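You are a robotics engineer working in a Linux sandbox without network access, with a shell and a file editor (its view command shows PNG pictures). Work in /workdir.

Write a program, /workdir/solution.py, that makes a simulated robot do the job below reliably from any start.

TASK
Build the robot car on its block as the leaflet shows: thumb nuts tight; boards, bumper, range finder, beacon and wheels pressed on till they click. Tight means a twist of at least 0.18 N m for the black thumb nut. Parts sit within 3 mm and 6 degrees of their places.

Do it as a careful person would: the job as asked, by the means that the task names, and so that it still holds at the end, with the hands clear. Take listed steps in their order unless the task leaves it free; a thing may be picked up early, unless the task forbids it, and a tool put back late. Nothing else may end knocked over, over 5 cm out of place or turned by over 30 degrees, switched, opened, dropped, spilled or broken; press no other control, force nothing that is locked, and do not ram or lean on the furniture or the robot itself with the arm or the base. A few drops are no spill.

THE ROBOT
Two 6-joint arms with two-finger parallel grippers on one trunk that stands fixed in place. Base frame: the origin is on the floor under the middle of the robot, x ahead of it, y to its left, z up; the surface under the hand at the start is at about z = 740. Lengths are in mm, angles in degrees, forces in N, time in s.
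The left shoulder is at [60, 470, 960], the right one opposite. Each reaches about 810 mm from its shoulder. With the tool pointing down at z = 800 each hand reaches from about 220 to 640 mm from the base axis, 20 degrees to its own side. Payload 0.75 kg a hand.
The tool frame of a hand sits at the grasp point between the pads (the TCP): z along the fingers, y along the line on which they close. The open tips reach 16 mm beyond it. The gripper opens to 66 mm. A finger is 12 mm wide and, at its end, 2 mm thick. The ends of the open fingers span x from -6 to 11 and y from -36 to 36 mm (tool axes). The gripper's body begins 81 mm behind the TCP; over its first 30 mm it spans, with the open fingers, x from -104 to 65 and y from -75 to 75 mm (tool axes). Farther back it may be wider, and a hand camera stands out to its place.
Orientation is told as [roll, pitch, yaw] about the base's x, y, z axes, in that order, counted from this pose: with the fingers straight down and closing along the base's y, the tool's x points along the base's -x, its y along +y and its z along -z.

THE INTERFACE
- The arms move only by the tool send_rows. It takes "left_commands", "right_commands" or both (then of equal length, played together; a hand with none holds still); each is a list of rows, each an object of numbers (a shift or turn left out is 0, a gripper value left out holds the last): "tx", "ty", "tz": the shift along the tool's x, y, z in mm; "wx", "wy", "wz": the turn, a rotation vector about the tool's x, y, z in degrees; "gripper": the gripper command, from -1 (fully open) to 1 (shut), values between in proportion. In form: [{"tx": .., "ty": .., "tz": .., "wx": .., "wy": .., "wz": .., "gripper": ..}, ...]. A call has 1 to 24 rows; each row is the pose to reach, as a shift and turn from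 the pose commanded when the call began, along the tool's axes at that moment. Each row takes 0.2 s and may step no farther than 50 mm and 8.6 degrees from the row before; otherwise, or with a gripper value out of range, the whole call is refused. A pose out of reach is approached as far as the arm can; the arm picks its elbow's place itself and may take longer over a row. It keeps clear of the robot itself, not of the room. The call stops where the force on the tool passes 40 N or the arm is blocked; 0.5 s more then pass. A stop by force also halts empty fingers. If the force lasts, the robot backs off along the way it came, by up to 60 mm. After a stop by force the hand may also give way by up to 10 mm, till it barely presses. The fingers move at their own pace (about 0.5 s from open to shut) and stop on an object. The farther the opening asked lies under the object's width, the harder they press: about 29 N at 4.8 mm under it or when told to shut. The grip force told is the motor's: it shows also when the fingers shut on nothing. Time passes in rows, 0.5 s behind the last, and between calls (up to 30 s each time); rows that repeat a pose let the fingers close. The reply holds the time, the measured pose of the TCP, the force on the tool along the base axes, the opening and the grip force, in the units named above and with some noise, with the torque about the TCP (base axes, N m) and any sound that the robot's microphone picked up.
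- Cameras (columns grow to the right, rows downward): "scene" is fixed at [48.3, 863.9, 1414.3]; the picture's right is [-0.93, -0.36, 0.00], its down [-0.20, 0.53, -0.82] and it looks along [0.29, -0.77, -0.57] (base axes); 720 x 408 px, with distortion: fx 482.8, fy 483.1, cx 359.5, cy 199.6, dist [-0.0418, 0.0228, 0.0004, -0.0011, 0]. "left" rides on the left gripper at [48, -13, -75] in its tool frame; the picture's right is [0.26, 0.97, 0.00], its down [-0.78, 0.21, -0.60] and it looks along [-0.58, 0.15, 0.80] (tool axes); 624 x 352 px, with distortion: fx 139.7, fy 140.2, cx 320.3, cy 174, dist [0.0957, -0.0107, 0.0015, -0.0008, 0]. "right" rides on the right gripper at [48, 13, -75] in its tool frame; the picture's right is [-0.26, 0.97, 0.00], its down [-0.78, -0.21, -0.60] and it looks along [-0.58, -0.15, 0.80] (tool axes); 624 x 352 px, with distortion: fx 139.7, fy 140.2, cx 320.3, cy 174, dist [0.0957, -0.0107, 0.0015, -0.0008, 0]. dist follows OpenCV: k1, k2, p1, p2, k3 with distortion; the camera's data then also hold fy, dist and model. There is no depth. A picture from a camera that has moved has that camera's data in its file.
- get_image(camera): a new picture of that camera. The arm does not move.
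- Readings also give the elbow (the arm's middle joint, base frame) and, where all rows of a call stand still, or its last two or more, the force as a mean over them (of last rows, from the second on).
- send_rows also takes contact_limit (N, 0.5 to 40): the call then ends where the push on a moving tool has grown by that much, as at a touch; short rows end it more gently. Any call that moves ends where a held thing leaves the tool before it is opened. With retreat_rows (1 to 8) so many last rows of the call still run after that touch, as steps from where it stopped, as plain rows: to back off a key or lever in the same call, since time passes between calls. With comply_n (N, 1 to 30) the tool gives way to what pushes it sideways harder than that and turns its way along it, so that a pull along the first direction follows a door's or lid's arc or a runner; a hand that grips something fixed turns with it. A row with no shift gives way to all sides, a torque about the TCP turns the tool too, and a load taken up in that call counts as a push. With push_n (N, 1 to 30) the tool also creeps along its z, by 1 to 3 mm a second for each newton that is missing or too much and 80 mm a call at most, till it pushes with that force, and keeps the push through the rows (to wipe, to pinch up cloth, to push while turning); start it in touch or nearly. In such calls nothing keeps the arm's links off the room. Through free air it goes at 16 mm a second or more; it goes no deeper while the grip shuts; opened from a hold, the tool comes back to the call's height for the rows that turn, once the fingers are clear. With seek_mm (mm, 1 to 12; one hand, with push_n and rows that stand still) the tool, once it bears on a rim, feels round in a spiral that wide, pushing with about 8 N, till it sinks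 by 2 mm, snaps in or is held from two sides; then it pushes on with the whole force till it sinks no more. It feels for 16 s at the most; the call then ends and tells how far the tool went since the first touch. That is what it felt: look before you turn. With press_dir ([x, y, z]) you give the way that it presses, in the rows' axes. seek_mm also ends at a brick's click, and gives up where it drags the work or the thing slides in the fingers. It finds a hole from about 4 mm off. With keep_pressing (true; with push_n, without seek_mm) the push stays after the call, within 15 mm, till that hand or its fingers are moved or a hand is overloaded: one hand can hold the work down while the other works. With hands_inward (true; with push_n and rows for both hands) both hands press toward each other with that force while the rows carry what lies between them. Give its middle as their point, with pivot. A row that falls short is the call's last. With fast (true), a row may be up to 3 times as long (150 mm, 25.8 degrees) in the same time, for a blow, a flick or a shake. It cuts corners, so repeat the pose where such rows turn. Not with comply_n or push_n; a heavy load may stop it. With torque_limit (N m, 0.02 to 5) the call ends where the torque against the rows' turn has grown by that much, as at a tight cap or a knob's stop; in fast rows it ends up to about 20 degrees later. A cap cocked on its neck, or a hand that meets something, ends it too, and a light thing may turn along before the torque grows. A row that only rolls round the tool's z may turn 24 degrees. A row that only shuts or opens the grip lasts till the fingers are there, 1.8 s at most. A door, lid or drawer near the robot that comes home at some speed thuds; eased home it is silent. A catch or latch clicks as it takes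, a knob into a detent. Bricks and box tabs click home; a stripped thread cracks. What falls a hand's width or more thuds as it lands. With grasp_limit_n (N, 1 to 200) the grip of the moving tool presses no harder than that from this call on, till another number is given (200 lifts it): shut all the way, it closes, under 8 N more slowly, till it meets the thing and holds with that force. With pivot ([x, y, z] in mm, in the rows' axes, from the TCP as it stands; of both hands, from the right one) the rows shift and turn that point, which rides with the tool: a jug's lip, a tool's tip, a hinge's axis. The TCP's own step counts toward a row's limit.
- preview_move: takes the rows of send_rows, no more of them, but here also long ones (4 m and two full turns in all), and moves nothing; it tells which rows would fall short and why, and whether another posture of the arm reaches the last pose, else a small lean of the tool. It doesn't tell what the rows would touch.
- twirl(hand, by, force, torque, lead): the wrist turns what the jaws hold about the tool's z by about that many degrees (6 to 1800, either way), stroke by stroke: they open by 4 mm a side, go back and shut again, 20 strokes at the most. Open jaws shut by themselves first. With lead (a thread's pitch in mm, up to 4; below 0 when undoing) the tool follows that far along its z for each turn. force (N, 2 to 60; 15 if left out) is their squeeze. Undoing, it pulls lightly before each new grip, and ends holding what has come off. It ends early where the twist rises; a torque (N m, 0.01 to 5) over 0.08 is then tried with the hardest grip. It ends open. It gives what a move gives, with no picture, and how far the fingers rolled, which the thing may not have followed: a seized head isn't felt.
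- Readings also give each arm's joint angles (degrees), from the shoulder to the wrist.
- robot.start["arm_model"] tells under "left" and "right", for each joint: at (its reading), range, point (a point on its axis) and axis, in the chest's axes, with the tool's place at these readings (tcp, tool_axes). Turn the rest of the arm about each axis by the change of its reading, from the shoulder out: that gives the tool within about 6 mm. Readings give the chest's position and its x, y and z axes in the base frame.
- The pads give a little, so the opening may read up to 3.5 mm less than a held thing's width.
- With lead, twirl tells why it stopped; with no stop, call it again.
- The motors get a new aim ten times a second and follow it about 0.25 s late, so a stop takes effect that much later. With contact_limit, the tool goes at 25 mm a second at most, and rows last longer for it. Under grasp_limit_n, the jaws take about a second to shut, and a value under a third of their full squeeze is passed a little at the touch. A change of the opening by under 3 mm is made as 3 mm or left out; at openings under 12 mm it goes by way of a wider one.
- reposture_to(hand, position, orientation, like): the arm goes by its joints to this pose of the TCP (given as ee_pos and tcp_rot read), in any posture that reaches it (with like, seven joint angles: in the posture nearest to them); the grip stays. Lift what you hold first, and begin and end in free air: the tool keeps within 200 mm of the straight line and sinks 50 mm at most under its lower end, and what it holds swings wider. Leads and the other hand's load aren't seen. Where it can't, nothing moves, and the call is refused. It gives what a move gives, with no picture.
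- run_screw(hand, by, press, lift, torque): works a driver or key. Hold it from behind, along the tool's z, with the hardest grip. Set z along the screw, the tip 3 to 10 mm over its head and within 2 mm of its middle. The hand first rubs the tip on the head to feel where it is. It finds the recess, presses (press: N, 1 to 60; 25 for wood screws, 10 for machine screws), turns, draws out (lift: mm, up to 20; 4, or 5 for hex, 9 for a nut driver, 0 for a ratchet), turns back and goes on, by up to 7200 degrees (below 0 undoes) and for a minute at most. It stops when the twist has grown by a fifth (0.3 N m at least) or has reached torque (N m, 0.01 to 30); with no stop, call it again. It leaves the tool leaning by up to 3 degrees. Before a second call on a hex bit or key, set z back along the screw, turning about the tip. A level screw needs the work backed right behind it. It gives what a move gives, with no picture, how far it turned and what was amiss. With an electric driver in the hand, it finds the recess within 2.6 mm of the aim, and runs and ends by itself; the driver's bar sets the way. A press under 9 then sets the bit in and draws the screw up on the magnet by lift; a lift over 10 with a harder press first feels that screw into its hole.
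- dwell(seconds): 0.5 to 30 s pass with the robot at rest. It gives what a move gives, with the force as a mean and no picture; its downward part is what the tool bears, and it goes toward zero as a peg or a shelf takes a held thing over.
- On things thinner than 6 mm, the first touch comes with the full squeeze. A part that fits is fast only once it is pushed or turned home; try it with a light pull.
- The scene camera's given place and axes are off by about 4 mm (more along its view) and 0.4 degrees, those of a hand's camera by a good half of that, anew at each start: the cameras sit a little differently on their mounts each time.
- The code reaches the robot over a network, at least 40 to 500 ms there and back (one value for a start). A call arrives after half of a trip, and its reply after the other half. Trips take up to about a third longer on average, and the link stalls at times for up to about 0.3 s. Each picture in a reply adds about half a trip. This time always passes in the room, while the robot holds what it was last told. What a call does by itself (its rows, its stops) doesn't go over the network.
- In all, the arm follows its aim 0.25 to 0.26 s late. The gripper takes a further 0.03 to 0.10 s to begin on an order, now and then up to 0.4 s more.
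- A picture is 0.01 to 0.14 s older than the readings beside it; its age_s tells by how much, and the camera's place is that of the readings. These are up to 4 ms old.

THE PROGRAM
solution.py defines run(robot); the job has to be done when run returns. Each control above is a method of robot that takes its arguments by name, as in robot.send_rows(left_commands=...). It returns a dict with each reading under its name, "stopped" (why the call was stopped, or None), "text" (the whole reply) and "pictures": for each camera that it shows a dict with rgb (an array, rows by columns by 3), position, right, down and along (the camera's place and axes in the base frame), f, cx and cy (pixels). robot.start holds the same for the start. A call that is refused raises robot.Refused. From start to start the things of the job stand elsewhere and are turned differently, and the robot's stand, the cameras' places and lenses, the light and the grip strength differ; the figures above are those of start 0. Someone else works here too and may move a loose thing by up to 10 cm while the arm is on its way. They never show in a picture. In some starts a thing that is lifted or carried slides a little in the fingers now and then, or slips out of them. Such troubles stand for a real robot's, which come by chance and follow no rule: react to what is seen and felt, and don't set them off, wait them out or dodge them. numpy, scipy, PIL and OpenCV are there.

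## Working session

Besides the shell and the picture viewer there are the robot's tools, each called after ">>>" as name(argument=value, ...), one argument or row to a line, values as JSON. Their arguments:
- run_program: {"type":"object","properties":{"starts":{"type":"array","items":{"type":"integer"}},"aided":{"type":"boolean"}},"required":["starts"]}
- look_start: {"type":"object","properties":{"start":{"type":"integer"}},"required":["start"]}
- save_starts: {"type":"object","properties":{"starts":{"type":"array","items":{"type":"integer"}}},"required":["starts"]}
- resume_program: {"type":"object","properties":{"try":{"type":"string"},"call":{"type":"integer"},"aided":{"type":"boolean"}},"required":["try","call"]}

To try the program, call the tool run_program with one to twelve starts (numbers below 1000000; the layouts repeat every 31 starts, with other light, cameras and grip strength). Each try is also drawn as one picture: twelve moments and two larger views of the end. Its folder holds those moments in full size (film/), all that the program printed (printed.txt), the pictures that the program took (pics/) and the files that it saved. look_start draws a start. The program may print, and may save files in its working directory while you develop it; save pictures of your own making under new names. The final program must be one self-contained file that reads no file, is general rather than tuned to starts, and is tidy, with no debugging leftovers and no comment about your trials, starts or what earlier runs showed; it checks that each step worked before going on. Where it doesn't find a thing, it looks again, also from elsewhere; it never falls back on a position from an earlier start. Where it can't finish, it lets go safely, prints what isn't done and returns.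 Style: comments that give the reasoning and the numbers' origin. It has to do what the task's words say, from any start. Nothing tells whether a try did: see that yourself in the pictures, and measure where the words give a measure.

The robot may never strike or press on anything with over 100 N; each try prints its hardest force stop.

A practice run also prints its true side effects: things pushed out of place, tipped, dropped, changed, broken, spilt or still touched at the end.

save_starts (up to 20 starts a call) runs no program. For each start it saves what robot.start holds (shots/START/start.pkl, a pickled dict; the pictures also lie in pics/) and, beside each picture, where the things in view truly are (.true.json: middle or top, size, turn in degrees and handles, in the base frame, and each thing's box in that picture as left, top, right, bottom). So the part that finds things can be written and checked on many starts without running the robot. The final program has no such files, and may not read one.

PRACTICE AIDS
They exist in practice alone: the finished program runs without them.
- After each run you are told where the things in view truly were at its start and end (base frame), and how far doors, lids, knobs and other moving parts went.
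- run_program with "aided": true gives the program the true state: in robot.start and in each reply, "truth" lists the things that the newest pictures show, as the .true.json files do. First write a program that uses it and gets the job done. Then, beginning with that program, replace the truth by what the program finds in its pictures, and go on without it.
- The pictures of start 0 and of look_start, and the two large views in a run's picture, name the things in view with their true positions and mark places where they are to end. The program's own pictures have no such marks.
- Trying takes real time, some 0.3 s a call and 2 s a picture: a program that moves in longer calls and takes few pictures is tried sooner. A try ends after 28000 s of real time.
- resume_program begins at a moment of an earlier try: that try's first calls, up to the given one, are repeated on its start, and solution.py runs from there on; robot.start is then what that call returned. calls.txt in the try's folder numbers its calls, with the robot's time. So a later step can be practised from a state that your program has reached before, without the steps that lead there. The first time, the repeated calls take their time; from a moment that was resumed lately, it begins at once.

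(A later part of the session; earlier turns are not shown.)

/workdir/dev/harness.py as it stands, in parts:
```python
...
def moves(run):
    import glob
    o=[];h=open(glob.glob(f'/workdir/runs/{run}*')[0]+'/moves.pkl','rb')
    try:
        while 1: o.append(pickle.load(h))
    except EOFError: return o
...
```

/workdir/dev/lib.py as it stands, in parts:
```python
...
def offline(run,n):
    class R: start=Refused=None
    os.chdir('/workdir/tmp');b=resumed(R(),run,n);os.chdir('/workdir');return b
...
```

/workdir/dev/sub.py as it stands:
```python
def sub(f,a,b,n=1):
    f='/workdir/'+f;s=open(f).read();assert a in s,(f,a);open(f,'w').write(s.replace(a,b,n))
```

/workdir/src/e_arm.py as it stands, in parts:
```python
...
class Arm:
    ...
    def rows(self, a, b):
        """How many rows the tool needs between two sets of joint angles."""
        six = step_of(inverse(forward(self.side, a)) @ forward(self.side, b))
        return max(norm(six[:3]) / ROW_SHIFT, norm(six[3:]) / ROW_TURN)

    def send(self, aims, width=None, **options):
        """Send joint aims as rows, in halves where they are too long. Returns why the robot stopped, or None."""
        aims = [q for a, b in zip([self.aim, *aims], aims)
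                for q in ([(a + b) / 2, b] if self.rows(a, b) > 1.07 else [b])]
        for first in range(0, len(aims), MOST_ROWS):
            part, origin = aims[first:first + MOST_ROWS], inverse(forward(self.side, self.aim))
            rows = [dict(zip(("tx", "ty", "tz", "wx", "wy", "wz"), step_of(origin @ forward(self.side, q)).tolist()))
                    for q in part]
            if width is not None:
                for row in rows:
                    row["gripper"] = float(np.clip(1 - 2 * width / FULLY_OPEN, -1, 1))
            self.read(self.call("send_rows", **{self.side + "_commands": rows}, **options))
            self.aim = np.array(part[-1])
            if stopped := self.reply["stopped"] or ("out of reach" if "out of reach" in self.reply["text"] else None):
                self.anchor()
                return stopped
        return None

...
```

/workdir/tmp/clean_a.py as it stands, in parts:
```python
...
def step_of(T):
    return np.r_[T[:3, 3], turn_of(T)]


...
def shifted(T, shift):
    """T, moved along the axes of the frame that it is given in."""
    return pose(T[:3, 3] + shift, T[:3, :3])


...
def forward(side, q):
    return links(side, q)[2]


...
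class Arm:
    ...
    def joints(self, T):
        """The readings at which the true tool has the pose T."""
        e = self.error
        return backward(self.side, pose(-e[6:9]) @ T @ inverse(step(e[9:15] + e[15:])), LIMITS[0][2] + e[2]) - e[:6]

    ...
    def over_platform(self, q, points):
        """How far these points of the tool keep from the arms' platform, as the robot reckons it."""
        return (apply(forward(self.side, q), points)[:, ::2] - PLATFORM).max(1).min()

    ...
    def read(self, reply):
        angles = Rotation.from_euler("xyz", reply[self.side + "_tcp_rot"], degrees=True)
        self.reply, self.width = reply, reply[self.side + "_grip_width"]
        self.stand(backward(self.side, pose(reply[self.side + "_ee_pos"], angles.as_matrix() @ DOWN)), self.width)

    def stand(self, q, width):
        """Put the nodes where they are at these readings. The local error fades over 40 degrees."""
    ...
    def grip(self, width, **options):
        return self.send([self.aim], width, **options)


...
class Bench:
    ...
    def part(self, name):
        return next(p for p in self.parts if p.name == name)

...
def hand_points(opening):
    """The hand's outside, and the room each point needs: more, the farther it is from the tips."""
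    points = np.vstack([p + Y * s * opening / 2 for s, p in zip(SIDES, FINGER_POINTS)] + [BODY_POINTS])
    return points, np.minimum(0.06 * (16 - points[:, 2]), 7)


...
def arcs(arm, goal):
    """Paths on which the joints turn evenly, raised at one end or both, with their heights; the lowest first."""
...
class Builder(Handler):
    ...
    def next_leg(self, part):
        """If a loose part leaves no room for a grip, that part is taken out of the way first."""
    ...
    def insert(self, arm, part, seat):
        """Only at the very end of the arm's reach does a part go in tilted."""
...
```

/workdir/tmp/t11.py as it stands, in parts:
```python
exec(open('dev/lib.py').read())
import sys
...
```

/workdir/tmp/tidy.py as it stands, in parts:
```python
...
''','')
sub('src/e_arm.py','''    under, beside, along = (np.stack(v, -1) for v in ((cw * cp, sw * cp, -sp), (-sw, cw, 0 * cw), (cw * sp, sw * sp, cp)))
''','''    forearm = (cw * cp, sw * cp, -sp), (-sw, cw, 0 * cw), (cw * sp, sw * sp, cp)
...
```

>>> resume_program(
  try="057_start37",
  call=987,
)

```text
start 37: the program ran to its end; ended at 2108 s after 0 calls; force stops 0; side effects: kc wheel1 is still touched; picture: runs/060_start37/film.png
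truly, at the start (base frame, mm): drive motor middle [662.0, 201.0, 751.0], turned -172.0 degrees; drive motor middle [607.0, -60.0, 751.0], turned -3.0 degrees; motor clamp middle [504.0, 213.0, 749.0], turned -55.0 degrees; cell pack middle [517.0, 329.0, 755.0], turned 46.0 degrees; short spacer middle [515.0, -46.0, 746.0], turned -110.0 degrees; long spacer middle [378.0, 178.0, 760.0], turned 81.0 degrees; car deck middle [512.0, -326.0, 771.0], turned -90.0 degrees; purple battery middle [571.0, 187.0, 763.0], turned -92.0 degrees; kit wheel middle [615.0, 270.0, 773.0], turned 101.0 degrees; kit wheel middle [703.0, -163.0, 773.0], turned 93.0 degrees; driver board middle [570.0, 401.0, 755.0], turned 93.0 degrees; bumper middle [653.0, 139.0, 750.0], turned 6.0 degrees; black thumb nut middle [416.0, -60.0, 747.0], turned 28.0 degrees; black thumb nut middle [427.0, 258.0, 747.0], turned -111.0 degrees; kit breadboard middle [353.0, 82.0, 745.0], turned -45.0 degrees; controller board middle [509.0, -150.0, 750.0], turned -152.0 degrees
truly, at the end (base frame, mm): drive motor middle [620.0, 95.0, 795.0], turned 28.0 degrees; drive motor middle [619.0, 5.0, 795.0], turned 151.0 degrees; motor clamp middle [637.0, 50.0, 809.0], turned 91.0 degrees; cell pack middle [567.0, 50.0, 799.0], turned -90.0 degrees; long spacer middle [487.0, 51.0, 804.0], turned -147.0 degrees; car deck middle [562.0, 51.0, 834.0], turned -90.0 degrees; purple battery middle [663.0, 51.0, 850.0], turned -90.0 degrees; kit wheel middle [641.0, 120.0, 795.0], turned -180.0 degrees; kit wheel middle [641.0, -19.0, 795.0], turned 3.0 degrees; driver board middle [521.0, 51.0, 799.0], turned -90.0 degrees; bumper middle [458.0, 51.0, 794.0], turned -91.0 degrees; black thumb nut middle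 [487.0, 51.0, 835.0], turned -17.0 degrees; black thumb nut middle [637.0, 51.0, 834.0], turned 76.0 degrees; kit breadboard middle [526.0, 51.0, 832.0], turned -90.0 degrees; controller board middle [589.0, 50.0, 837.0], turned -90.0 degrees; range finder middle [458.0, 51.0, 842.0], turned -89.0 degrees
time: 2107.6
right_ee_pos: [617.3, -23.9, 821.8]
right_tcp_rot: [8.9, -48.3, 3.3]
right_contact_force: [14.3, -0.4, -4.3]
right_wrist_torque: [-0.95, 0.21, -0.7]
right_grip_width: 27.1
right_grip_force: 31.1
right_joint angles: [44.6, 62.6, 0.0, 45.3, -41.2, 34.3, 64.1]
right_elbow: [268.9, -264.0, 1044.9]
right joints allow a turn about the tool's z of: [110.0, -240.0]
heard: snap
stops so far: 1
```

```bash
cd /workdir && python - <<'EOF'
import sys; sys.path.insert(0,'dev')
from sub import sub
sub('src/e_arm.py','''    def send(self, aims, width=None, **options):
        """Send joint aims as rows, in halves where they are too long. Returns why the robot stopped, or None."""
        aims = [q for a, b in zip([self.aim, *aims], aims)
                for q in ([(a + b) / 2, b] if self.rows(a, b) > 1.07 else [b])]
''','''    def halves(self, a, b):
        """The aims that lead from a to b, with each step halved till it is 96 % of a row at most."""
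        return [b] if self.rows(a, b) < 1.07 else self.halves(a, (a + b) / 2) + self.halves((a + b) / 2, b)

    def send(self, aims, width=None, **options):
        """Send joint aims as rows. Returns why the robot stopped, or None."""
        aims = [q for a, b in zip([self.aim, *aims], aims) for q in self.halves(a, b)]
''')
EOF
python dev/build.py tmp/full.py; cat tmp/full.py; cat dev/s.sh; cat dev/n.sh; grep -h "press " runs/05[36]*/notes.txt 2>/dev/null | head -5; ls runs/056_start31 | head
```

```text
2612 lines
_run=run
def run(robot):
    import traceback
    build=Builder.build
    def logged(b):
        try: build(b);note('DONE')
        except Exception as e: note('FAILED',e,'' if isinstance(e,Failed) else traceback.format_exc());raise
    Builder.build=logged
    _run(Proxy(robot))
#!/bin/bash
# summary of the runs with this prefix (default: newest)
p=${1:-$(ls /workdir/runs | tail -1 | cut -c1-3)}
for d in /workdir/runs/${p}*; do echo "== $(basename $d) $(grep checkpoint $d/notes.txt | tail -1)"; grep -E "TROUBLE|FAILED|DONE|SLID|^room|^travel|^twists|FLIP" $d/notes.txt | cut -c1-140
awk '/^peck/{n++} /^placed/{printf "%s:%d ", substr($2,1,5), n; n=0} END{print ""}' $d/notes.txt; done
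#!/bin/bash
# notes of the newest (or given) run
d=$(ls -d /workdir/runs/${1}* | tail -1); cut -c1-${2:-170} $d/notes.txt; tail -5 $d/printed.txt 2>/dev/null | cut -c1-200
press 9 0 None [-1.4, -2.3, 11.9]
press 13 0 None [-0.6, -4.0, 16.9]
press 17 0 None [-3.2, -3.2, 19.2]
press 21 1 None [-0.8, -8.6, 20.9]
press 9 0 None [-7.6, -8.6, 11.8]
calls.txt
cp120.pkl
cp140.pkl
cp165.pkl
cp186.pkl
cp204.pkl
cp224.pkl
cp269.pkl
cp380.pkl
cp47.pkl
```

>>> run_program(
  starts=[37,16,17,18,19],
)

```text
start 37: the program ran to its end; ended at 951 s after 397 calls; force stops 0; side effects: none; picture: runs/061_start37/film.png
truly, at the start (base frame, mm): drive motor middle [662.0, 201.0, 751.0], turned -172.0 degrees; drive motor middle [607.0, -60.0, 751.0], turned -3.0 degrees; motor clamp middle [504.0, 213.0, 749.0], turned -55.0 degrees; cell pack middle [517.0, 329.0, 755.0], turned 46.0 degrees; short spacer middle [515.0, -46.0, 746.0], turned -110.0 degrees; long spacer middle [378.0, 178.0, 760.0], turned 81.0 degrees; car deck middle [512.0, -326.0, 771.0], turned -90.0 degrees; purple battery middle [571.0, 187.0, 763.0], turned -92.0 degrees; kit wheel middle [615.0, 270.0, 773.0], turned 101.0 degrees; kit wheel middle [703.0, -163.0, 773.0], turned 93.0 degrees; driver board middle [570.0, 401.0, 755.0], turned 93.0 degrees; bumper middle [653.0, 139.0, 750.0], turned 6.0 degrees; black thumb nut middle [416.0, -60.0, 747.0], turned 28.0 degrees; black thumb nut middle [427.0, 258.0, 747.0], turned -111.0 degrees; kit breadboard middle [353.0, 82.0, 745.0], turned -45.0 degrees; controller board middle [509.0, -150.0, 750.0], turned -152.0 degrees
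truly, at the end (base frame, mm): drive motor middle [620.0, 95.0, 795.0], turned 157.0 degrees; drive motor middle [620.0, 5.0, 795.0], turned 28.0 degrees; motor clamp middle [480.0, 192.0, 749.0], turned -8.0 degrees; cell pack middle [631.0, 251.0, 755.0], turned 130.0 degrees; short spacer middle [515.0, -46.0, 746.0], turned -110.0 degrees; long spacer middle [378.0, 178.0, 760.0], turned 81.0 degrees; car deck middle [512.0, -326.0, 771.0], turned -90.0 degrees; purple battery middle [571.0, 187.0, 763.0], turned -92.0 degrees; kit wheel middle [229.0, 58.0, 753.0], turned 16.0 degrees; kit wheel middle [703.0, -163.0, 773.0], turned 93.0 degrees; driver board middle [570.0, 401.0, 755.0], turned 93.0 degrees; bumper middle [653.0, 139.0, 750.0], turned 6.0 degrees; black thumb nut middle [416.0, -60.0, 747.0], turned 28.0 degrees; black thumb nut middle [427.0, 258.0, 747.0], turned -111.0 degrees; kit breadboard middle [353.0, 82.0, 745.0], turned -45.0 degrees; controller board middle [509.0, -150.0, 750.0], turned -152.0 degrees
Trouble: the cell pack fell out of the jaws.
Trouble: the cell pack isn't where it was.
Trouble: the jaws didn't get the cell pack.
Trouble: the cell pack can't be found.
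Trouble: the cell pack can't be found.
Stopped: the cell pack couldn't be fitted.
Not done: cell pack, motor clamp, bumper, driver board, long spacer, short spacer, deck, front nut, rear nut, controller board, breadboard, battery, beacon, range finder, left wheel, right wheel.

start 16: the program ran to its end; ended at 2036 s after 862 calls; force stops 0; side effects: none; picture: runs/061_start16/film.png
truly, at the start (base frame, mm): drive motor middle [621.0, 220.0, 751.0], turned 151.0 degrees; drive motor middle [613.0, -49.0, 751.0], turned 12.0 degrees; motor clamp middle [591.0, 479.0, 749.0], turned -111.0 degrees; cell pack middle [250.0, 193.0, 755.0], turned -16.0 degrees; short spacer middle [569.0, -111.0, 746.0], turned -14.0 degrees; long spacer middle [530.0, -128.0, 760.0], turned -142.0 degrees; car deck middle [604.0, -332.0, 771.0], turned -96.0 degrees; purple battery middle [319.0, 216.0, 763.0], turned 154.0 degrees; kit wheel middle [495.0, 287.0, 773.0], turned 101.0 degrees; kit wheel middle [627.0, -154.0, 773.0], turned 85.0 degrees; driver board middle [362.0, 462.0, 755.0], turned -84.0 degrees; bumper middle [518.0, 373.0, 750.0], turned 26.0 degrees; black thumb nut middle [535.0, -57.0, 747.0], turned -76.0 degrees; black thumb nut middle [458.0, 172.0, 747.0], turned 146.0 degrees; kit breadboard middle [343.0, -75.0, 745.0], turned 28.0 degrees; controller board middle [601.0, -227.0, 750.0], turned 178.0 degrees
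truly, at the end (base frame, mm): drive motor middle [569.0, 95.0, 795.0], turned 19.0 degrees; drive motor middle [569.0, 5.0, 795.0], turned 161.0 degrees; motor clamp middle [586.0, 50.0, 809.0], turned 89.0 degrees; cell pack middle [517.0, 50.0, 799.0], turned 90.0 degrees; car deck middle [511.0, 51.0, 834.0], turned -90.0 degrees; purple battery middle [613.0, 50.0, 850.0], turned -90.0 degrees; kit wheel middle [590.0, 120.0, 795.0], turned -180.0 degrees; kit wheel middle [591.0, -19.0, 795.0], turned 0.0 degrees; driver board middle [471.0, 50.0, 799.0], turned -90.0 degrees; bumper middle [408.0, 51.0, 794.0], turned -91.0 degrees; black thumb nut middle [437.0, 51.0, 835.0], turned -126.0 degrees; black thumb nut middle [587.0, 50.0, 834.0], turned 91.0 degrees; kit breadboard middle [475.0, 51.0, 832.0], turned -91.0 degrees; controller board middle [538.0, 50.0, 838.0], turned -91.0 degrees; range finder middle [407.0, 51.0, 842.0], turned -90.0 degrees; beacon middle [436.0, 21.0, 844.0], turned -171.0 degrees
The front nut took a twist of 0.39 N m.
The rear nut took a twist of 0.39 N m.
The car is built.

start 17: the program ran to its end; ended at 1834 s after 805 calls; force stops 0; side effects: none; picture: runs/061_start17/film.png
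truly, at the start (base frame, mm): drive motor middle [625.0, 155.0, 751.0], turned -165.0 degrees; drive motor middle [597.0, -102.0, 751.0], turned 24.0 degrees; motor clamp middle [354.0, 425.0, 749.0], turned 132.0 degrees; cell pack middle [307.0, 35.0, 755.0], turned 85.0 degrees; short spacer middle [671.0, 409.0, 746.0], turned -167.0 degrees; long spacer middle [404.0, 272.0, 760.0], turned -167.0 degrees; car deck middle [437.0, -296.0, 771.0], turned -85.0 degrees; purple battery middle [462.0, 213.0, 763.0], turned 151.0 degrees; kit wheel middle [505.0, 286.0, 773.0], turned 89.0 degrees; kit wheel middle [605.0, -195.0, 773.0], turned 101.0 degrees; driver board middle [574.0, 355.0, 755.0], turned -144.0 degrees; bumper middle [437.0, 522.0, 750.0], turned 88.0 degrees; black thumb nut middle [415.0, -118.0, 747.0], turned 40.0 degrees; black thumb nut middle [343.0, 149.0, 747.0], turned 146.0 degrees; kit breadboard middle [696.0, -267.0, 745.0], turned -117.0 degrees; controller board middle [502.0, -156.0, 750.0], turned 170.0 degrees
truly, at the end (base frame, mm): drive motor middle [569.0, 95.0, 795.0], turned 14.0 degrees; drive motor middle [569.0, 5.0, 795.0], turned 163.0 degrees; motor clamp middle [586.0, 50.0, 809.0], turned 90.0 degrees; cell pack middle [516.0, 50.0, 799.0], turned 90.0 degrees; long spacer middle [436.0, 50.0, 804.0], turned 34.0 degrees; car deck middle [511.0, 51.0, 834.0], turned -90.0 degrees; purple battery middle [612.0, 51.0, 850.0], turned 90.0 degrees; kit wheel middle [590.0, 120.0, 795.0], turned -180.0 degrees; kit wheel middle [590.0, -19.0, 795.0], turned 0.0 degrees; driver board middle [470.0, 50.0, 799.0], turned -89.0 degrees; bumper middle [407.0, 51.0, 794.0], turned -91.0 degrees; black thumb nut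 middle [436.0, 51.0, 835.0], turned 21.0 degrees; black thumb nut middle [586.0, 50.0, 834.0], turned 112.0 degrees; kit breadboard middle [475.0, 50.0, 832.0], turned -90.0 degrees; controller board middle [538.0, 50.0, 838.0], turned -90.0 degrees; range finder middle [407.0, 50.0, 842.0], turned -89.0 degrees
The front nut took a twist of 0.39 N m.
The rear nut took a twist of 0.36 N m.
The car is built.

start 18: the program ran to its end; ended at 2407 s after 1083 calls; force stops 0; side effects: none; picture: runs/061_start18/film.png
truly, at the start (base frame, mm): drive motor middle [601.0, 138.0, 751.0], turned 178.0 degrees; drive motor middle [583.0, -166.0, 751.0], turned 5.0 degrees; motor clamp middle [282.0, 32.0, 749.0], turned 130.0 degrees; cell pack middle [223.0, 135.0, 755.0], turned -173.0 degrees; short spacer middle [644.0, 358.0, 746.0], turned -135.0 degrees; long spacer middle [554.0, 256.0, 760.0], turned 43.0 degrees; car deck middle [566.0, -389.0, 771.0], turned -103.0 degrees; purple battery middle [470.0, 382.0, 763.0], turned -64.0 degrees; kit wheel middle [516.0, 201.0, 773.0], turned 57.0 degrees; kit wheel middle [560.0, -256.0, 773.0], turned 60.0 degrees; driver board middle [417.0, 199.0, 755.0], turned 53.0 degrees; bumper middle [296.0, 259.0, 750.0], turned 116.0 degrees; black thumb nut middle [424.0, -101.0, 747.0], turned 151.0 degrees; black thumb nut middle [500.0, 135.0, 747.0], turned 69.0 degrees; kit breadboard middle [672.0, -253.0, 745.0], turned -34.0 degrees; controller board middle [364.0, -336.0, 750.0], turned 38.0 degrees
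truly, at the end (base frame, mm): drive motor middle [569.0, 45.0, 795.0], turned 14.0 degrees; drive motor middle [569.0, -44.0, 795.0], turned 163.0 degrees; motor clamp middle [586.0, 1.0, 809.0], turned -91.0 degrees; cell pack middle [517.0, 1.0, 799.0], turned -90.0 degrees; car deck middle [511.0, 1.0, 834.0], turned -90.0 degrees; purple battery middle [612.0, 1.0, 850.0], turned -90.0 degrees; kit wheel middle [590.0, 70.0, 795.0], turned -179.0 degrees; kit wheel middle [590.0, -69.0, 795.0], turned 0.0 degrees; driver board middle [471.0, 1.0, 799.0], turned -90.0 degrees; bumper middle [408.0, 1.0, 794.0], turned -91.0 degrees; black thumb nut middle [587.0, 1.0, 834.0], turned -44.0 degrees; black thumb nut middle [437.0, 1.0, 835.0], turned -30.0 degrees; kit breadboard middle [475.0, 1.0, 832.0], turned -89.0 degrees; controller board middle [538.0, 0.0, 838.0], turned -89.0 degrees; range finder middle [407.0, 0.0, 842.0], turned -89.0 degrees; beacon middle [436.0, -30.0, 844.0], turned -81.0 degrees
The front nut took a twist of 0.30 N m.
The rear nut took a twist of 0.43 N m.
Trouble: the controller board has slid too far in the jaws.
The car is built.

start 19: the program ran to its end; ended at 2478 s after 1121 calls; force stops 3, the hardest at 40 N; side effects: none; picture: runs/061_start19/film.png
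truly, at the start (base frame, mm): drive motor middle [528.0, 138.0, 751.0], turned 178.0 degrees; drive motor middle [497.0, -216.0, 751.0], turned 3.0 degrees; motor clamp middle [348.0, 174.0, 749.0], turned 173.0 degrees; cell pack middle [439.0, 326.0, 755.0], turned 9.0 degrees; short spacer middle [420.0, 389.0, 746.0], turned -107.0 degrees; long spacer middle [451.0, 162.0, 760.0], turned 40.0 degrees; car deck middle [536.0, -395.0, 771.0], turned -79.0 degrees; purple battery middle [244.0, 64.0, 763.0], turned 90.0 degrees; kit wheel middle [638.0, 148.0, 773.0], turned 106.0 degrees; kit wheel middle [627.0, -292.0, 773.0], turned 71.0 degrees; driver board middle [318.0, 331.0, 755.0], turned 139.0 degrees; bumper middle [552.0, 297.0, 750.0], turned -14.0 degrees; black thumb nut middle [426.0, -146.0, 747.0], turned 171.0 degrees; black thumb nut middle [320.0, -402.0, 747.0], turned -144.0 degrees; kit breadboard middle [306.0, 58.0, 745.0], turned -59.0 degrees; controller board middle [281.0, -67.0, 750.0], turned 45.0 degrees
truly, at the end (base frame, mm): drive motor middle [569.0, -6.0, 795.0], turned 17.0 degrees; drive motor middle [568.0, -96.0, 795.0], turned 168.0 degrees; motor clamp middle [586.0, -51.0, 809.0], turned 91.0 degrees; cell pack middle [516.0, -51.0, 799.0], turned 90.0 degrees; long spacer middle [436.0, -51.0, 804.0], turned 111.0 degrees; car deck middle [512.0, -50.0, 834.0], turned -90.0 degrees; purple battery middle [613.0, -50.0, 850.0], turned 90.0 degrees; kit wheel middle [638.0, 148.0, 773.0], turned 106.0 degrees; kit wheel middle [627.0, -292.0, 773.0], turned 71.0 degrees; driver board middle [470.0, -51.0, 799.0], turned -89.0 degrees; bumper middle [407.0, -51.0, 794.0], turned -91.0 degrees; black thumb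 nut middle [436.0, -51.0, 835.0], turned 36.0 degrees; black thumb nut middle [586.0, -51.0, 834.0], turned -147.0 degrees; kit breadboard middle [476.0, -50.0, 832.0], turned -89.0 degrees; controller board middle [539.0, -51.0, 837.0], turned -89.0 degrees; range finder middle [193.0, -225.0, 749.0], turned -164.0 degrees
Trouble: the bumper has slid too far in the jaws.
The front nut took a twist of 0.45 N m.
The rear nut took a twist of 0.40 N m.
Trouble: the right arm was stopped (out of reach).
Trouble: the right arm was stopped (out of reach).
Trouble: the right arm was stopped (out of reach).
Trouble: the right arm was stopped (stopped in row 11 (right hand): the held thing left the tool; the commanded pose is now the measured one).
Trouble: the range finder fell out of the jaws.
Trouble: the range finder can't be found.
Trouble: the range finder can't be found.
Stopped: the range finder couldn't be fitted.
Not done: range finder, left wheel, right wheel.
```

```bash
cd /workdir && dev/s.sh
```

```text
== 061_start16 == checkpoint 849 right wheel
SLID cell pack 0.26 [0.4  0.27] [-2.5   0.09  5.8   0.09 -0.41 -0.21] 30.10
travel left 0.12 9.92 [350. 472. 782.] [459.  62. 823.]
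twists [0.   0.   0.   0.01 0.01 0.   0.16 0.36 0.39 0.4 ]
twists [ 0.    0.    0.   -0.01 -0.02 -0.01  0.02  0.02  0.01  0.03 -0.02  0.03  0.   -0.02  0.03  0.06  0.    0.02  0.05  0.01  0.04  0.02 
FLIP -60.06
DONE
left:1 right:2 cell:1 motor:1 long:5 short:1 deck:1 front:1 front:0 rear:1 rear:0 batte:3 
== 061_start17 == checkpoint 792 right wheel
travel left 0.15 9.30 [573. 350. 782.] [470.  47. 823.]
twists [ 0.    0.    0.   -0.03 -0.04 -0.05 -0.03 -0.03  0.24  0.39  0.29  0.39]
twists [0.   0.   0.   0.02 0.06 0.03 0.03 0.06 0.09 0.09 0.22 0.33 0.36 0.36]
DONE
left:1 right:1 cell:1 motor:1 long:3 short:1 deck:1 front:1 front:0 rear:1 rear:0 batte:3 
== 061_start18 == checkpoint 1070 right wheel
SLID deck 0.40 [0.42 0.63] [ 0.08 -0.21  1.56  2.81  0.05  0.06] 21.60
twists [ 0.    0.    0.   -0.01  0.01  0.06  0.01  0.09  0.36  0.3   0.29]
twists [ 0.    0.    0.    0.05 -0.04 -0.03 -0.02  0.   -0.01 -0.01  0.02  0.   -0.01  0.08 -0.06  0.02 -0.03  0.02 -0.02  0.05  0.   -0.05 
SLID controller board 0.32 [0.5  0.53] [ 0.11  0.01 -0.2   1.9   9.7   0.24] 58.80
room 3.40 [ 39.78  67.52  20.    10.56  79.03 130.21]
TROUBLE the controller board has slid too far in the jaws
DONE
left:1 right:1 cell:1 motor:1 long:3 short:3 deck:6 front:1 front:0 rear:1 rear:0 batte:4 
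== 061_start19 == checkpoint 855 beacon
SLID bumper 0.42 [0.54 0.54] [ 1.05 -0.54 -0.21  5.95 13.03 -2.47] 16.80
room -1.29 [ -55.01   69.49   20.     -1.86   94.52 -145.55]
TROUBLE the bumper has slid too far in the jaws
travel left 0.10 12.61 [313. 343. 777.] [452. -46. 819.]
SLID short spacer 0.13 [0.65 0.31] [ 1.63 -0.29  4.55  0.05  3.37 -0.05] 14.00
SLID deck 0.50 [0.6  0.61] [-0.05 -0.02  1.28  1.22 -0.32 -0.12] 21.60
twists [0.   0.   0.   0.04 0.04 0.03 0.07 0.33 0.48 0.45]
twists [0.   0.   0.   0.08 0.09 0.07 0.11 0.19 0.18 0.41 0.38 0.4 ]
travel right 1.02 -4.44 [ 312. -238.  783.] [272. -39. 791.]
TROUBLE the right arm was stopped (out of reach)
travel right 0.15 5.95 [ 206. -185.  804.] [ 311. -239.  783.]
travel right 0.93 -2.20 [ 311. -240.  781.] [272. -38. 791.]
TROUBLE the right arm was stopped (out of reach)
travel right 0.31 5.88 [ 211. -178.  808.] [ 311. -240.  781.]
travel right 0.09 17.72 [ 297. -214.  792.] [ 265. -297.  930.]
travel right 0.88 -1.11 [ 310. -239.  782.] [272. -38. 792.]
TROUBLE the right arm was stopped (out of reach)
travel right 0.32 5.69 [ 210. -172.  806.] [ 311. -239.  782.]
travel right 0.13 15.74 [ 296. -210.  794.] [ 266. -296.  930.]
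SLID range finder 0.14 [0.59 0.55] [ 3.01  0.09  1.73 -2.02  2.8   0.54] 43.10
travel right 1.35 -12.51 [ 315. -236.  780.] [271. -38. 794.]
TROUBLE the right arm was stopped (stopped in row 11 (right hand): the held thing left the tool; the commanded pose is now the measured one)
TROUBLE in withdrawing the range finder fell out of the jaws
travel right 0.30 12.87 [ 220. -160.  837.] [ 164. -238.  930.]
TROUBLE the range finder can't be found
TROUBLE the range finder can't be found
FAILED the range finder couldn't be fitted 
left:2 right:1 cell:1 motor:1 long:21 short:1 deck:1 front:1 front:0 rear:1 rear:0 batte:3 
== 061_start37 == checkpoint 138 right motor
TROUBLE the cell pack fell out of the jaws
TROUBLE the cell pack isn't where it was
TROUBLE the jaws didn't get the cell pack
TROUBLE the cell pack can't be found
TROUBLE the cell pack can't be found
FAILED the cell pack couldn't be fitted 
left:2 right:15 
```

```bash
cd /workdir && awk '/checkpoint 855/{f=1} f' runs/061_start19/notes.txt | cut -c1-190 | head -90; grep -n "find" runs/061_start19/notes.txt | head -30 | cut -c1-120
```

```text
== checkpoint 855 beacon
leg range finder right 9.60 False lean [42, 48] [ 2.   0.  18.2] slant 0 
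there? range finder 0.52 else 0.52 0.01 0.09
  #857 see 0.51/113 chass 0.17 tool [-0.1 -0.1 -0.3 0.1 0.0 -0.0] part [-0.0 0.2 0.2 0.2 0.0 -0.0]
  #859 see 0.49/141 block 0.43 tool [0.0 -0.0 -0.0 0.0 -0.0 0.0] part [0.0 0.1 -0.2 0.1 0.0 0.0]
gripping range finder [-0.43  0.1  -0.49]
width 43.70 44.80
  #864 see 0.72/133 chass 0.18 tool [0.0 -0.0 -0.0 0.0 -0.0 0.0] part [0.6 0.0 -0.6 -0.1 -1.4 0.0]
travel right 1.02 -4.44 [ 312. -238.  783.] [272. -39. 791.]
TROUBLE the right arm was stopped (out of reach)
travel right 0.15 5.95 [ 206. -185.  804.] [ 311. -239.  783.]
  #869 see 0.72/131 chass 0.18 tool [-0.0 -0.1 -0.2 0.1 0.0 0.0] part [0.1 -0.0 -0.2 0.0 -1.6 0.1]
  #874 see 0.51/111 chass 0.19 tool [-0.1 -0.0 -0.1 0.0 -0.0 -0.0] part [0.0 -0.9 -1.1 0.2 0.0 0.0]
examine range finder 0.76 0.43 0.04 [ 319. -254.  750.] [1. 0. 0.]
examine range finder 0.75 0.43 0.04 [ 319. -254.  750.] [1. 0. 0.]
examine range finder 0.75 0.43 0.04 [ 319. -254.  750.] [1. 0. 0.]
examine range finder 0.76 0.42 0.09 [ 319. -254.  750.] [1. 0. 0.]
examine range finder 0.76 0.43 0.09 [ 319. -254.  750.] [1. 0. 0.]
examine range finder 0.76 0.42 0.09 [ 319. -254.  750.] [1. 0. 0.]
lies range finder True [ 319. -254.  750.] [1. 0. 0.] 0.29
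leg range finder right 12.60 False lean [42, 48] [ 2.   0.  18.2] slant 0 
there? range finder 0.54 else 0.54 0.01 0.20
  #892 see 0.52/120 chass 0.18 tool [-0.1 -0.1 -0.2 0.1 0.0 -0.0] part [0.0 0.1 0.2 0.1 0.0 -0.0]
  #894 see 0.51/136 block 0.40 tool [0.1 -0.0 -0.1 0.0 0.0 0.0] part [-0.0 0.1 -0.0 -0.2 0.0 -0.0]
gripping range finder [-0.57  0.25  0.64]
width 43.70 44.80
  #898 see 0.66/134 block 0.39 tool [0.0 -0.0 -0.1 0.0 -0.0 0.0] part [0.1 -0.1 -0.5 0.1 -0.3 0.1]
travel right 0.93 -2.20 [ 311. -240.  781.] [272. -38. 791.]
TROUBLE the right arm was stopped (out of reach)
travel right 0.31 5.88 [ 211. -178.  808.] [ 311. -240.  781.]
  #904 see 0.70/135 block 0.38 tool [0.1 -0.1 -0.0 0.0 0.0 0.0] part [-0.0 0.0 -0.1 -0.1 -0.5 -0.0]
  #909 see 0.51/118 chass 0.18 tool [-0.1 -0.1 -0.2 0.0 0.0 -0.0] part [0.0 0.4 0.9 0.2 0.0 0.0]
travel right 0.09 17.72 [ 297. -214.  792.] [ 265. -297.  930.]
examine range finder 0.75 0.43 0.04 [ 319. -253.  750.] [1. 0. 0.]
examine range finder 0.75 0.43 0.04 [ 319. -253.  750.] [1. 0. 0.]
examine range finder 0.75 0.43 0.04 [ 319. -253.  750.] [1. 0. 0.]
examine range finder 0.76 0.44 0.09 [ 319. -253.  750.] [1. 0. 0.]
examine range finder 0.75 0.43 0.09 [ 319. -253.  750.] [1. 0. 0.]
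examine range finder 0.76 0.43 0.09 [ 319. -253.  750.] [1. 0. 0.]
lies range finder True [ 319. -253.  750.] [1. 0. 0.] 0.43
leg range finder right 15.60 False lean [42, 48] [ 2.   0.  18.2] slant 0 
there? range finder 0.54 else 0.54 0.03 0.06
  #927 see 0.51/112 chass 0.20 tool [0.0 -0.1 -0.2 0.1 0.0 0.0] part [-0.0 0.2 0.1 0.1 0.0 -0.0]
  #929 see 0.49/138 block 0.43 tool [0.0 -0.0 -0.0 -0.0 -0.0 0.0] part [-0.0 -0.1 -0.1 0.2 0.0 0.0]
gripping range finder [-0.13  0.01 -0.5 ]
width 43.70 44.80
  #933 see 0.65/135 block 0.39 tool [0.0 0.0 0.1 -0.0 0.0 0.0] part [0.2 -0.1 -1.1 -0.1 1.1 0.0]
travel right 0.88 -1.11 [ 310. -239.  782.] [272. -38. 792.]
TROUBLE the right arm was stopped (out of reach)
travel right 0.32 5.69 [ 210. -172.  806.] [ 311. -239.  782.]
  #939 see 0.66/138 block 0.38 tool [-0.0 -0.0 -0.1 0.0 -0.0 0.0] part [-0.1 0.0 -0.2 0.0 -0.0 0.0]
  #944 see 0.50/119 chass 0.18 tool [-0.0 -0.0 -0.1 0.0 0.0 0.0] part [-0.0 1.0 1.4 -0.0 0.0 0.0]
travel right 0.13 15.74 [ 296. -210.  794.] [ 266. -296.  930.]
examine range finder 0.75 0.44 0.04 [ 319. -251.  750.] [1. 0. 0.]
examine range finder 0.75 0.44 0.04 [ 319. -251.  750.] [1. 0. 0.]
examine range finder 0.75 0.44 0.04 [ 319. -251.  750.] [1. 0. 0.]
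examine range finder 0.74 0.44 0.09 [ 319. -251.  750.] [1. 0. 0.]
examine range finder 0.75 0.44 0.09 [ 319. -251.  750.] [1. 0. 0.]
examine range finder 0.74 0.44 0.09 [ 319. -251.  750.] [1. 0. 0.]
lies range finder True [ 319. -251.  750.] [1. 0. 0.] 0.32
leg range finder right 16.26 False lean [43, 49] [ 2.   0.  18.2] slant 12 
there? range finder 0.51 else 0.52 0.01 0.08
  #962 see 0.51/119 block 0.17 tool [0.1 -0.1 -0.3 0.1 -0.0 0.0] part [-0.0 0.2 0.0 0.2 0.0 0.0]
  #964 see 0.50/146 block 0.43 tool [0.1 0.0 0.1 -0.0 0.0 -0.0] part [-0.0 0.1 -0.2 -0.5 0.0 0.0]
gripping range finder [-0.22 -0.61 -0.5 ]
width 43.10 45.80
SLID range finder 0.14 [0.59 0.55] [ 3.01  0.09  1.73 -2.02  2.8   0.54] 43.10
  #968 see 0.61/138 block 0.40 tool [0.0 -0.0 0.1 -0.0 0.0 0.0] part [-0.0 0.0 -0.0 -0.1 -0.2 -0.5]
travel right 1.35 -12.51 [ 315. -236.  780.] [271. -38. 794.]
TROUBLE the right arm was stopped (stopped in row 11 (right hand): the held thing left the tool; the commanded pose is now the measured one)
TROUBLE in withdrawing the range finder fell out of the jaws
travel right 0.30 12.87 [ 220. -160.  837.] [ 164. -238.  930.]
lies range finder False [ 192. -175.  778.] [ 0.66 -0.38  0.65] 19.39
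examine range finder 0.13 0.11 0.02 [ 718. -102.  773.] [ 1.   0.2 -0.2]
examine range finder 0.09 0.15 0.04 [724. -99. 767.] [0.1 0.1 1. ]
examine range finder 0.07 0.13 -0.00 [723. -94. 772.] [-0.1 -0.9 -0.3]
examine range finder 0.10 0.11 0.03 [722. -99. 766.] [-0.1 -0.1  1. ]
examine range finder 0.16 0.09 0.01 [ 719. -101.  769.] [ 0.9  0.4 -0.2]
examine range finder 0.13 0.09 -0.03 [727. -93. 761.] [-0.9 -0.1 -0.3]
examine range finder 0.09 0.09 0.05 [ 716. -100.  772.] [ 1. -0.  0.]
examine range finder 0.08 0.13 0.06 [726. -97. 765.] [0. 0. 1.]
examine range finder 0.10 0.12 0.06 [722. -99. 766.] [-0. -0.  1.]
examine range finder 0.11 0.12 -0.01 [728. -96. 769.] [-1.  0. -0.]
examine range finder 0.07 0.09 -0.01 [ 725. -100.  778.] [ 0.1  0.  -1. ]
examine range finder 0.12 0.13 -0.01 [ 731. -104.  767.] [-1. -0. -0.]
examine range finder 0.08 0.09 -0.01 [726. -98. 776.] [-1.  -0.1 -0. ]
examine range finder 0.11 0.12 0.05 [ 715. -100.  772.] [1. 0. 0.]
examine range finder 0.07 0.11 -0.01 [728. -93. 768.] [-1. -0. -0.]
examine range finder 0.10 0.12 0.06 [721. -99. 768.] [0. 0. 1.]
examine range finder -0.06 0.06 0.02 [717. -98. 753.] [ 0.1 -0.  -1. ]
4:find deck 0.71 [ 527. -391.  772.] 11
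5:find breadboard 0.55 [297.  62. 745.] 31
6:find left wheel 0.55 [629. 152. 772.] 16
7:find bumper 0.64 [543. 301. 750.] 76
8:find right wheel 0.64 [ 618. -288.  773.] -18
9:find cell pack 0.71 [430. 331. 754.] 99
10:find left motor 0.50 [ 488. -205.  751.] 2
11:find controller board 0.62 [271. -63. 750.] 135
12:find right motor 0.50 [519. 135. 751.] 0
13:find range finder 0.62 [ 319. -252.  749.] -51
14:find driver board 0.45 [310. 336. 755.] -131
15:find long spacer 0.66 [442. 166. 760.] -2
16:find motor clamp 0.59 [340. 179. 749.] 83
17:find front nut 0.63 [ 417. -142.  747.] 177
18:find beacon 0.65 [ 393. -225.  749.] 117
19:find rear nut 0.77 [ 311. -399.  748.] 3
20:find battery 0.45 [235.  69. 764.] 179
21:find short spacer 0.34 [412. 393. 747.] -1
455:leg range finder right 9.60 False lean [42, 48] [ 2.   0.  18.2] slant 0 
456:there? range finder 0.52 else 0.52 0.01 0.09
459:gripping range finder [-0.43  0.1  -0.49]
467:examine range finder 0.76 0.43 0.04 [ 319. -254.  750.] [1. 0. 0.]
468:examine range finder 0.75 0.43 0.04 [ 319. -254.  750.] [1. 0. 0.]
469:examine range finder 0.75 0.43 0.04 [ 319. -254.  750.] [1. 0. 0.]
470:examine range finder 0.76 0.42 0.09 [ 319. -254.  750.] [1. 0. 0.]
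471:examine range finder 0.76 0.43 0.09 [ 319. -254.  750.] [1. 0. 0.]
472:examine range finder 0.76 0.42 0.09 [ 319. -254.  750.] [1. 0. 0.]
473:lies range finder True [ 319. -254.  750.] [1. 0. 0.] 0.29
474:leg range finder right 12.60 False lean [42, 48] [ 2.   0.  18.2] slant 0 
475:there? range finder 0.54 else 0.54 0.01 0.20
```

```bash
cd /workdir && cat dev/harness.py
```

```text
import pickle,time,os,sys
np.set_printoptions(suppress=True,linewidth=220,precision=2)
class Proxy:
    "counts and logs calls"
    def __init__(s,robot,n=0,verbose=False):
        s.robot,s.n,s.start,s.Refused,s.verbose,s.log=robot,n,robot.start,robot.Refused,verbose,open('log.txt','w')
    def __getattr__(s,name):
        def call(**kw):
            r=getattr(s.robot,name)(**kw);s.n+=1
            a={k:(len(v) if k.endswith('commands') else v) for k,v in kw.items()}
            print('####',s.n,name,a,'\n',r.get('text'),file=s.log,flush=True)
            return r
        return call
def _cls(n): return globals()[n]
def _new(n): c=globals()[n];return c.__new__(c)
class _Named:
    pass
class Saver(pickle.Pickler):
    def persistent_id(s,o):
        if isinstance(o,Proxy): return 'robot'
        if (isinstance(o,type) or callable(o)) and globals().get(getattr(o,'__name__',''),None) is o and getattr(o,'__module__',None)==_cls.__module__: return 'g:'+o.__name__
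class Loader(pickle.Unpickler):
    robot=None
    def persistent_load(s,p): return Loader.robot if p=='robot' else globals()[p[2:]]
def dump(o,f):
    with open(f,'wb') as h: Saver(h).dump(o)
def overlay(v,nodes,window=None,s=2,gamma=.75):
    window=window or (0,0,WIDTH,HEIGHT);l,t,r,b=window
    col,near,num,_=draw(v,nodes,window,s)
    im=cv2.resize(v.image[t:b,l:r],None,fx=s,fy=s,interpolation=cv2.INTER_CUBIC).clip(0,255);im=(255*(im/255)**gamma).astype(np.uint8)
    g=col.sum(2);e=np.zeros(g.shape,bool);e[:,1:]|=np.abs(np.diff(g,axis=1))>14;e[1:]|=np.abs(np.diff(g,axis=0))>14
    im[e]=(0.5*im[e]+0.5*np.array([255,40,255])).astype(np.uint8);return im
def note(*a):
    print(*[f'{x:.2f}' if isinstance(x,(float,np.floating)) else x for x in a],flush=True,file=NOTES)
NOTES=open('notes.txt','a') if 'runs' in os.getcwd() else sys.stdout
SHOW=[0]
def debug(b,arm,view,nodes,part,agreement,before,was):
    n=getattr(arm.robot,'n',0);f=lambda v:'['+' '.join(f'{x:.1f}' for x in v)+']'
    ref=max((x for x in agreement if x is not part),key=lambda x:agreement[x][1])
    note(f'  #{n} see {agreement[part][0]:.2f}/{agreement[part][1]} {ref.name[:5]} {agreement[ref][0]:.2f} tool',f(step_of(inverse(before)@arm.tool.T)),'part',f(step_of(pose(-part.middle)@inverse(was)@part.T@pose(part.middle))))
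    pickle.dump(dict(state(b),side=arm.side,part=part.name,image=view.image.astype(np.float16),extra=None),open(f'st{n}.pkl','wb'))
    l,t,r,bb=view.window([part],45)
    if r-l>8 and bb-t>8: cv2.imwrite(f'ov{n:04d}.jpg',overlay(view,nodes,(l,t,r,bb),3 if r-l<170 else 2)[...,::-1])
def state(b):
    nodes=[b.table,b.chassis,b.block,b.studs,b.leaflet,b.stand]+b.parts;nm=lambda n:None if n is None else n.name if n.name!='tool' else [a.side for a in b.arms if a.tool is n][0]
    plain=lambda o:{k:v for k,v in vars(o).items() if k in('T','found','fitted','votes','error','covariance','lag','lag_covariance','q','aim','width','balance','blur','told_mount','reply','clicked')}
    S=dict(nodes={n.name:(plain(n),nm(n.parent)) for n in nodes},fixed=[n.name for n in b.fixed],unseen=[(n.name,n.T,[s.corners for s in n.solids]) for n in b.unseen[1:]],arms=[(plain(a),a.camera.T,nm(a.held)) for a in b.arms])
    for a in S['arms']: a[0]['reply']={k:v for k,v in a[0]['reply'].items() if k not in('pictures',)}
    return S
def restore(b,S):
    nodes={n.name:n for n in [b.table,b.chassis,b.block,b.studs,b.leaflet,b.stand]+b.parts};nodes.update({a.side:a.tool for a in b.arms});nodes[None]=None
    for k,(d,p) in S['nodes'].items(): d.pop('raised',0);vars(nodes[k]).update(d);nodes[k].parent=nodes[p]
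    b.fixed=[nodes[k] for k in S['fixed']];b.unseen+=[Node(n,T,[Solid(c,DARK) for c in cs]) for n,T,cs in S['unseen']]
    for a,(d,C,h) in zip(b.arms,S['arms']): vars(a).update({k:v for k,v in d.items() if not k.startswith('lag') or d['lag'].ndim==1});a.camera.T=C;a.held=nodes[h];a.held and setattr(a.held,'grip',a.held.grips[0]);q=a.q;a.q=None;a.stand(q,a.width)
def checkpoint(b,what='',extra=None):
    n=b.arms[0].robot.n;S=state(b);S['extra']=extra;pickle.dump(S,open(f'cp{n}.pkl','wb'));note('== checkpoint',n,what)
def resumed(robot,run,n):
    import glob
    S=pickle.load(open(glob.glob(f'/workdir/runs/{run}*/cp{n}.pkl')[0],'rb'))
    robot=Proxy(robot,n);robot.start=pickle.load(open('/workdir/shots/0/start.pkl','rb'));b=Builder(robot);restore(b,S);b.extra=S['extra'];return b
def truth_of(b,name):
    r=max((a.reply for a in b.arms),key=lambda r:r.get('time',0));t=r.get('truth') or []
    return [(x['centre'],x['yaw'],x.get('tilt')) for x in (t['things'] if isinstance(t,dict) else t) if name in x['name']]
_send=Arm.send
def send(a,aims,width=None,**kw):
    q0,a0=a.q.copy(),a.aim.copy();r=_send(a,aims,width,**kw)
    if 'runs' in os.getcwd():
        with open('moves.pkl','ab') as h: pickle.dump(dict(n=a.robot.n,side=a.side,q0=q0,a0=a0,aims=np.array(aims),q=a.q.copy(),lag=a.lag.copy(),F=a.reply[a.side+'_contact_force'],M=a.reply[a.side+'_wrist_torque'],t=a.reply['time'],held=a.held and a.held.name,stopped=r),h)
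    return r
Arm.send=send
def moves(run):
    import glob
    o=[];h=open(glob.glob(f'/workdir/runs/{run}*')[0]+'/moves.pkl','rb')
    try:
        while 1: o.append(pickle.load(h))
    except EOFError: return o
def extra_text(r): return [l for l in r['text'].split('\n') if not l.startswith(('left_','right_','chest','time','left joints','right joints'))]
```

```bash
cd /workdir && cat > tmp/t.py <<'EOF'
exec(open('dev/lib.py').read())
np.set_printoptions(precision=1,suppress=True,linewidth=200)
b=offline('061_start19',855)
p=b.part('range finder')
leg=b.next_leg(p);a=leg.arm
print(leg.cost,leg.last,step_of(leg.start),step_of(leg.end))
T0,T1=leg.start@leg.grip.T,leg.end@leg.grip.T
print(a.joints(T0),T0[:3,2],a.joints(T1),T1[:3,2])
M=[m for m in moves('061_start19') if 864<m['n']<870]
for m in M: print(m['n'],m['side'],m['q0'],m['aims'][-1],m['q'],m['stopped'])
a.stand(a.joints(shifted(T0,Z*22)),44)
pts=hand_points(44)[0]
for h,path in arcs(a,shifted(T1,Z*22))[::20]+arcs(a,shifted(T1,Z*22))[-1:]:
    print(round(h),np.array([a.over_platform(q,pts) for q in path[::2]]).round())
    print('   ',[tuple(forward(a.side,q)[:3,3].round().astype(int)) for q in path[::4]].__repr__().replace('np.int64',''))
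EOF
python tmp/t.py; grep -n "#### 86[5-8]" -A26 runs/061_start19/log.txt | grep -v "left_\|chest" | cut -c1-220 | head -60
```

```text
9.601973629917417 False [ 325.7 -263.9  749.1  -46.8  -80.9  -46.8] [269.5 -28.1 740.    0.    0.  -75. ]
[ 61.3  38.3 108.9 -40.9  64.  -29.4] [ 0.3 -0.6 -0.7] [  48.2   37.9  111.2   89.1   38.2 -134.6] [-0.2  0.7 -0.7]
866 right [ 61.3  34.6 109.7 -40.4  65.9 -31.6] [  47.5   34.5  111.8   88.    39.4 -133.2] [ 55.8  25.1 115.5  11.2  54.9 -72.5] out of reach
867 right [ 55.8  25.1 115.5  11.2  54.9 -72.5] [ 55.7  20.8 114.6  10.4  58.  -71.7] [ 55.7  22.4 115.3  10.5  57.8 -71.8] None
868 right [ 55.7  22.4 115.3  10.5  57.8 -71.8] [ 60.9  33.7 109.6 -39.8  64.9 -32.1] [ 61.   33.9 110.4 -39.6  64.6 -31.9] None
784 [ 24.  11.   1.  -9. -15. -17. -15. -13.  -9.  -2.   8.  20.  35.]
    [((321), (-239), (782)), ((270), (-231), (754)), ((229), (-201), (742)), ((206), (-157), (743)), ((208), (-109), (755)), ((233), (-68), (772)), ((277), (-41), (790))]
832 [ 24.  23.  20.  17.   7. -11. -16. -12. -15.  -9.   1.  15.  35.]
    [((321), (-239), (782)), ((318), (-243), (823)), ((282), (-244), (826)), ((228), (-203), (778)), ((204), (-141), (753)), ((222), (-80), (766)), ((277), (-41), (790))]
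859 [ 24.  23.  20.  17.  -5.  -4. -16. -11.   8.  32.  30.  31.  35.]
    [((321), (-239), (782)), ((318), (-243), (823)), ((265), (-239), (824)), ((201), (-164), (817)), ((225), (-78), (856)), ((273), (-46), (841)), ((277), (-41), (790))]
905 [ 24.  20.  23.  29.  22.  -3. -16. -13.   7.  31.  29.  32.  35.]
    [((321), (-239), (782)), ((312), (-255), (867)), ((252), (-262), (884)), ((196), (-172), (847)), ((226), (-76), (846)), ((274), (-45), (829)), ((277), (-41), (790))]
954 [24. 20. 23. 29. 26. -1. -7. 13. 41. 46. 39. 29. 35.]
    [((321), (-239), (782)), ((312), (-255), (867)), ((250), (-265), (889)), ((184), (-188), (887)), ((201), (-107), (938)), ((262), (-58), (897)), ((277), (-41), (790))]
954 [24. 20. 23. 29. 26. -1. -7. 13. 41. 46. 39. 29. 35.]
    [((321), (-239), (782)), ((312), (-255), (867)), ((250), (-265), (889)), ((184), (-188), (887)), ((201), (-107), (938)), ((262), (-58), (897)), ((277), (-41), (790))]
15343:#### 865 send_rows {'right_commands': 23} 
15344- time: 1833.0
15353-right_ee_pos: [213.3, -187.4, 784.5]
15354-right_tcp_rot: [17.6, -2.0, 120.1]
15355-right_contact_force: [-2.1, -3.4, 2.7]
15356-right_wrist_torque: [-0.29, 0.14, 0.09]
15357-right_grip_width: 43.7
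15358-right_grip_force: 33.2
15359-right_joint angles: [55.8, 25.1, 0.0, 115.5, 11.3, 55.1, -72.5]
15360-right_elbow: [161.9, -320.0, 1206.1]
15361-right hand out of reach, approached as far as the arm can: row 13 (row 13: the arm would meet the robot's body; short by 21.0 mm and 7.0 degrees)
15362-right joints allow a turn about the tool's z of: [0.0, -100.0]
15365-stops so far: 3, the hardest at 40 N
15366:#### 866 reposture_to {'hand': 'right', 'position': [216.6474808260797, -184.70967627255797, 789.5802962428854], 'orientation': [16.54427550392463, -2.3156274598947664, 120.30812020436045], 'like': [55.8, 25.1, 0.0
15367- time: 1833.8
15376-right_ee_pos: [214.0, -187.2, 784.2]
15377-right_tcp_rot: [17.4, -2.0, 120.3]
15378-right_contact_force: [1.8, 2.4, -2.0]
15379-right_wrist_torque: [-0.03, 0.13, -0.06]
15380-right_grip_width: 43.7
15381-right_grip_force: 33.1
15382-right_joint angles: [55.8, 25.1, 0.0, 115.5, 11.2, 55.0, -72.6]
15383-right_elbow: [161.9, -320.0, 1206.1]
15386-stops so far: 3, the hardest at 40 N
15387:#### 867 send_rows {'right_commands': 7} 
15388- time: 1835.8
15397-right_ee_pos: [214.9, -187.9, 802.3]
15398-right_tcp_rot: [17.3, -1.8, 120.4]
15399-right_contact_force: [-0.5, -1.2, -7.3]
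15400-right_wrist_torque: [0.27, -0.15, -0.12]
15401-right_grip_width: 43.7
15402-right_grip_force: 33.5
15403-right_joint angles: [55.8, 22.4, 0.0, 115.2, 10.4, 57.8, -71.7]
15404-right_elbow: [155.1, -330.0, 1215.0]
15405-right joints allow a turn about the tool's z of: [240.0, -100.0]
15408-stops so far: 3, the hardest at 40 N
15409:#### 868 send_rows {'right_commands': 17} 
15410- time: 1840.5
15419-right_ee_pos: [320.2, -238.3, 781.8]
15420-right_tcp_rot: [-2.3, 41.0, 118.8]
15421-right_contact_force: [-4.0, -8.0, 3.2]
15422-right_wrist_torque: [0.25, 0.08, 0.08]
15423-right_grip_width: 43.7
15424-right_grip_force: 33.0
15425-right_joint angles: [61.0, 33.9, 0.0, 110.4, -39.7, 64.7, -31.9]
15426-right_elbow: [165.0, -281.1, 1176.1]
15427-right joints allow a turn about the tool's z of: [200.0, -40.0]
15430-stops so far: 3, the hardest at 40 N
15431-#### 869 get_image {'camera': 'right'} 
15432- taken
15433-#### 870 send_rows {'right_commands': 7} 
15434- time: 1842.8
```

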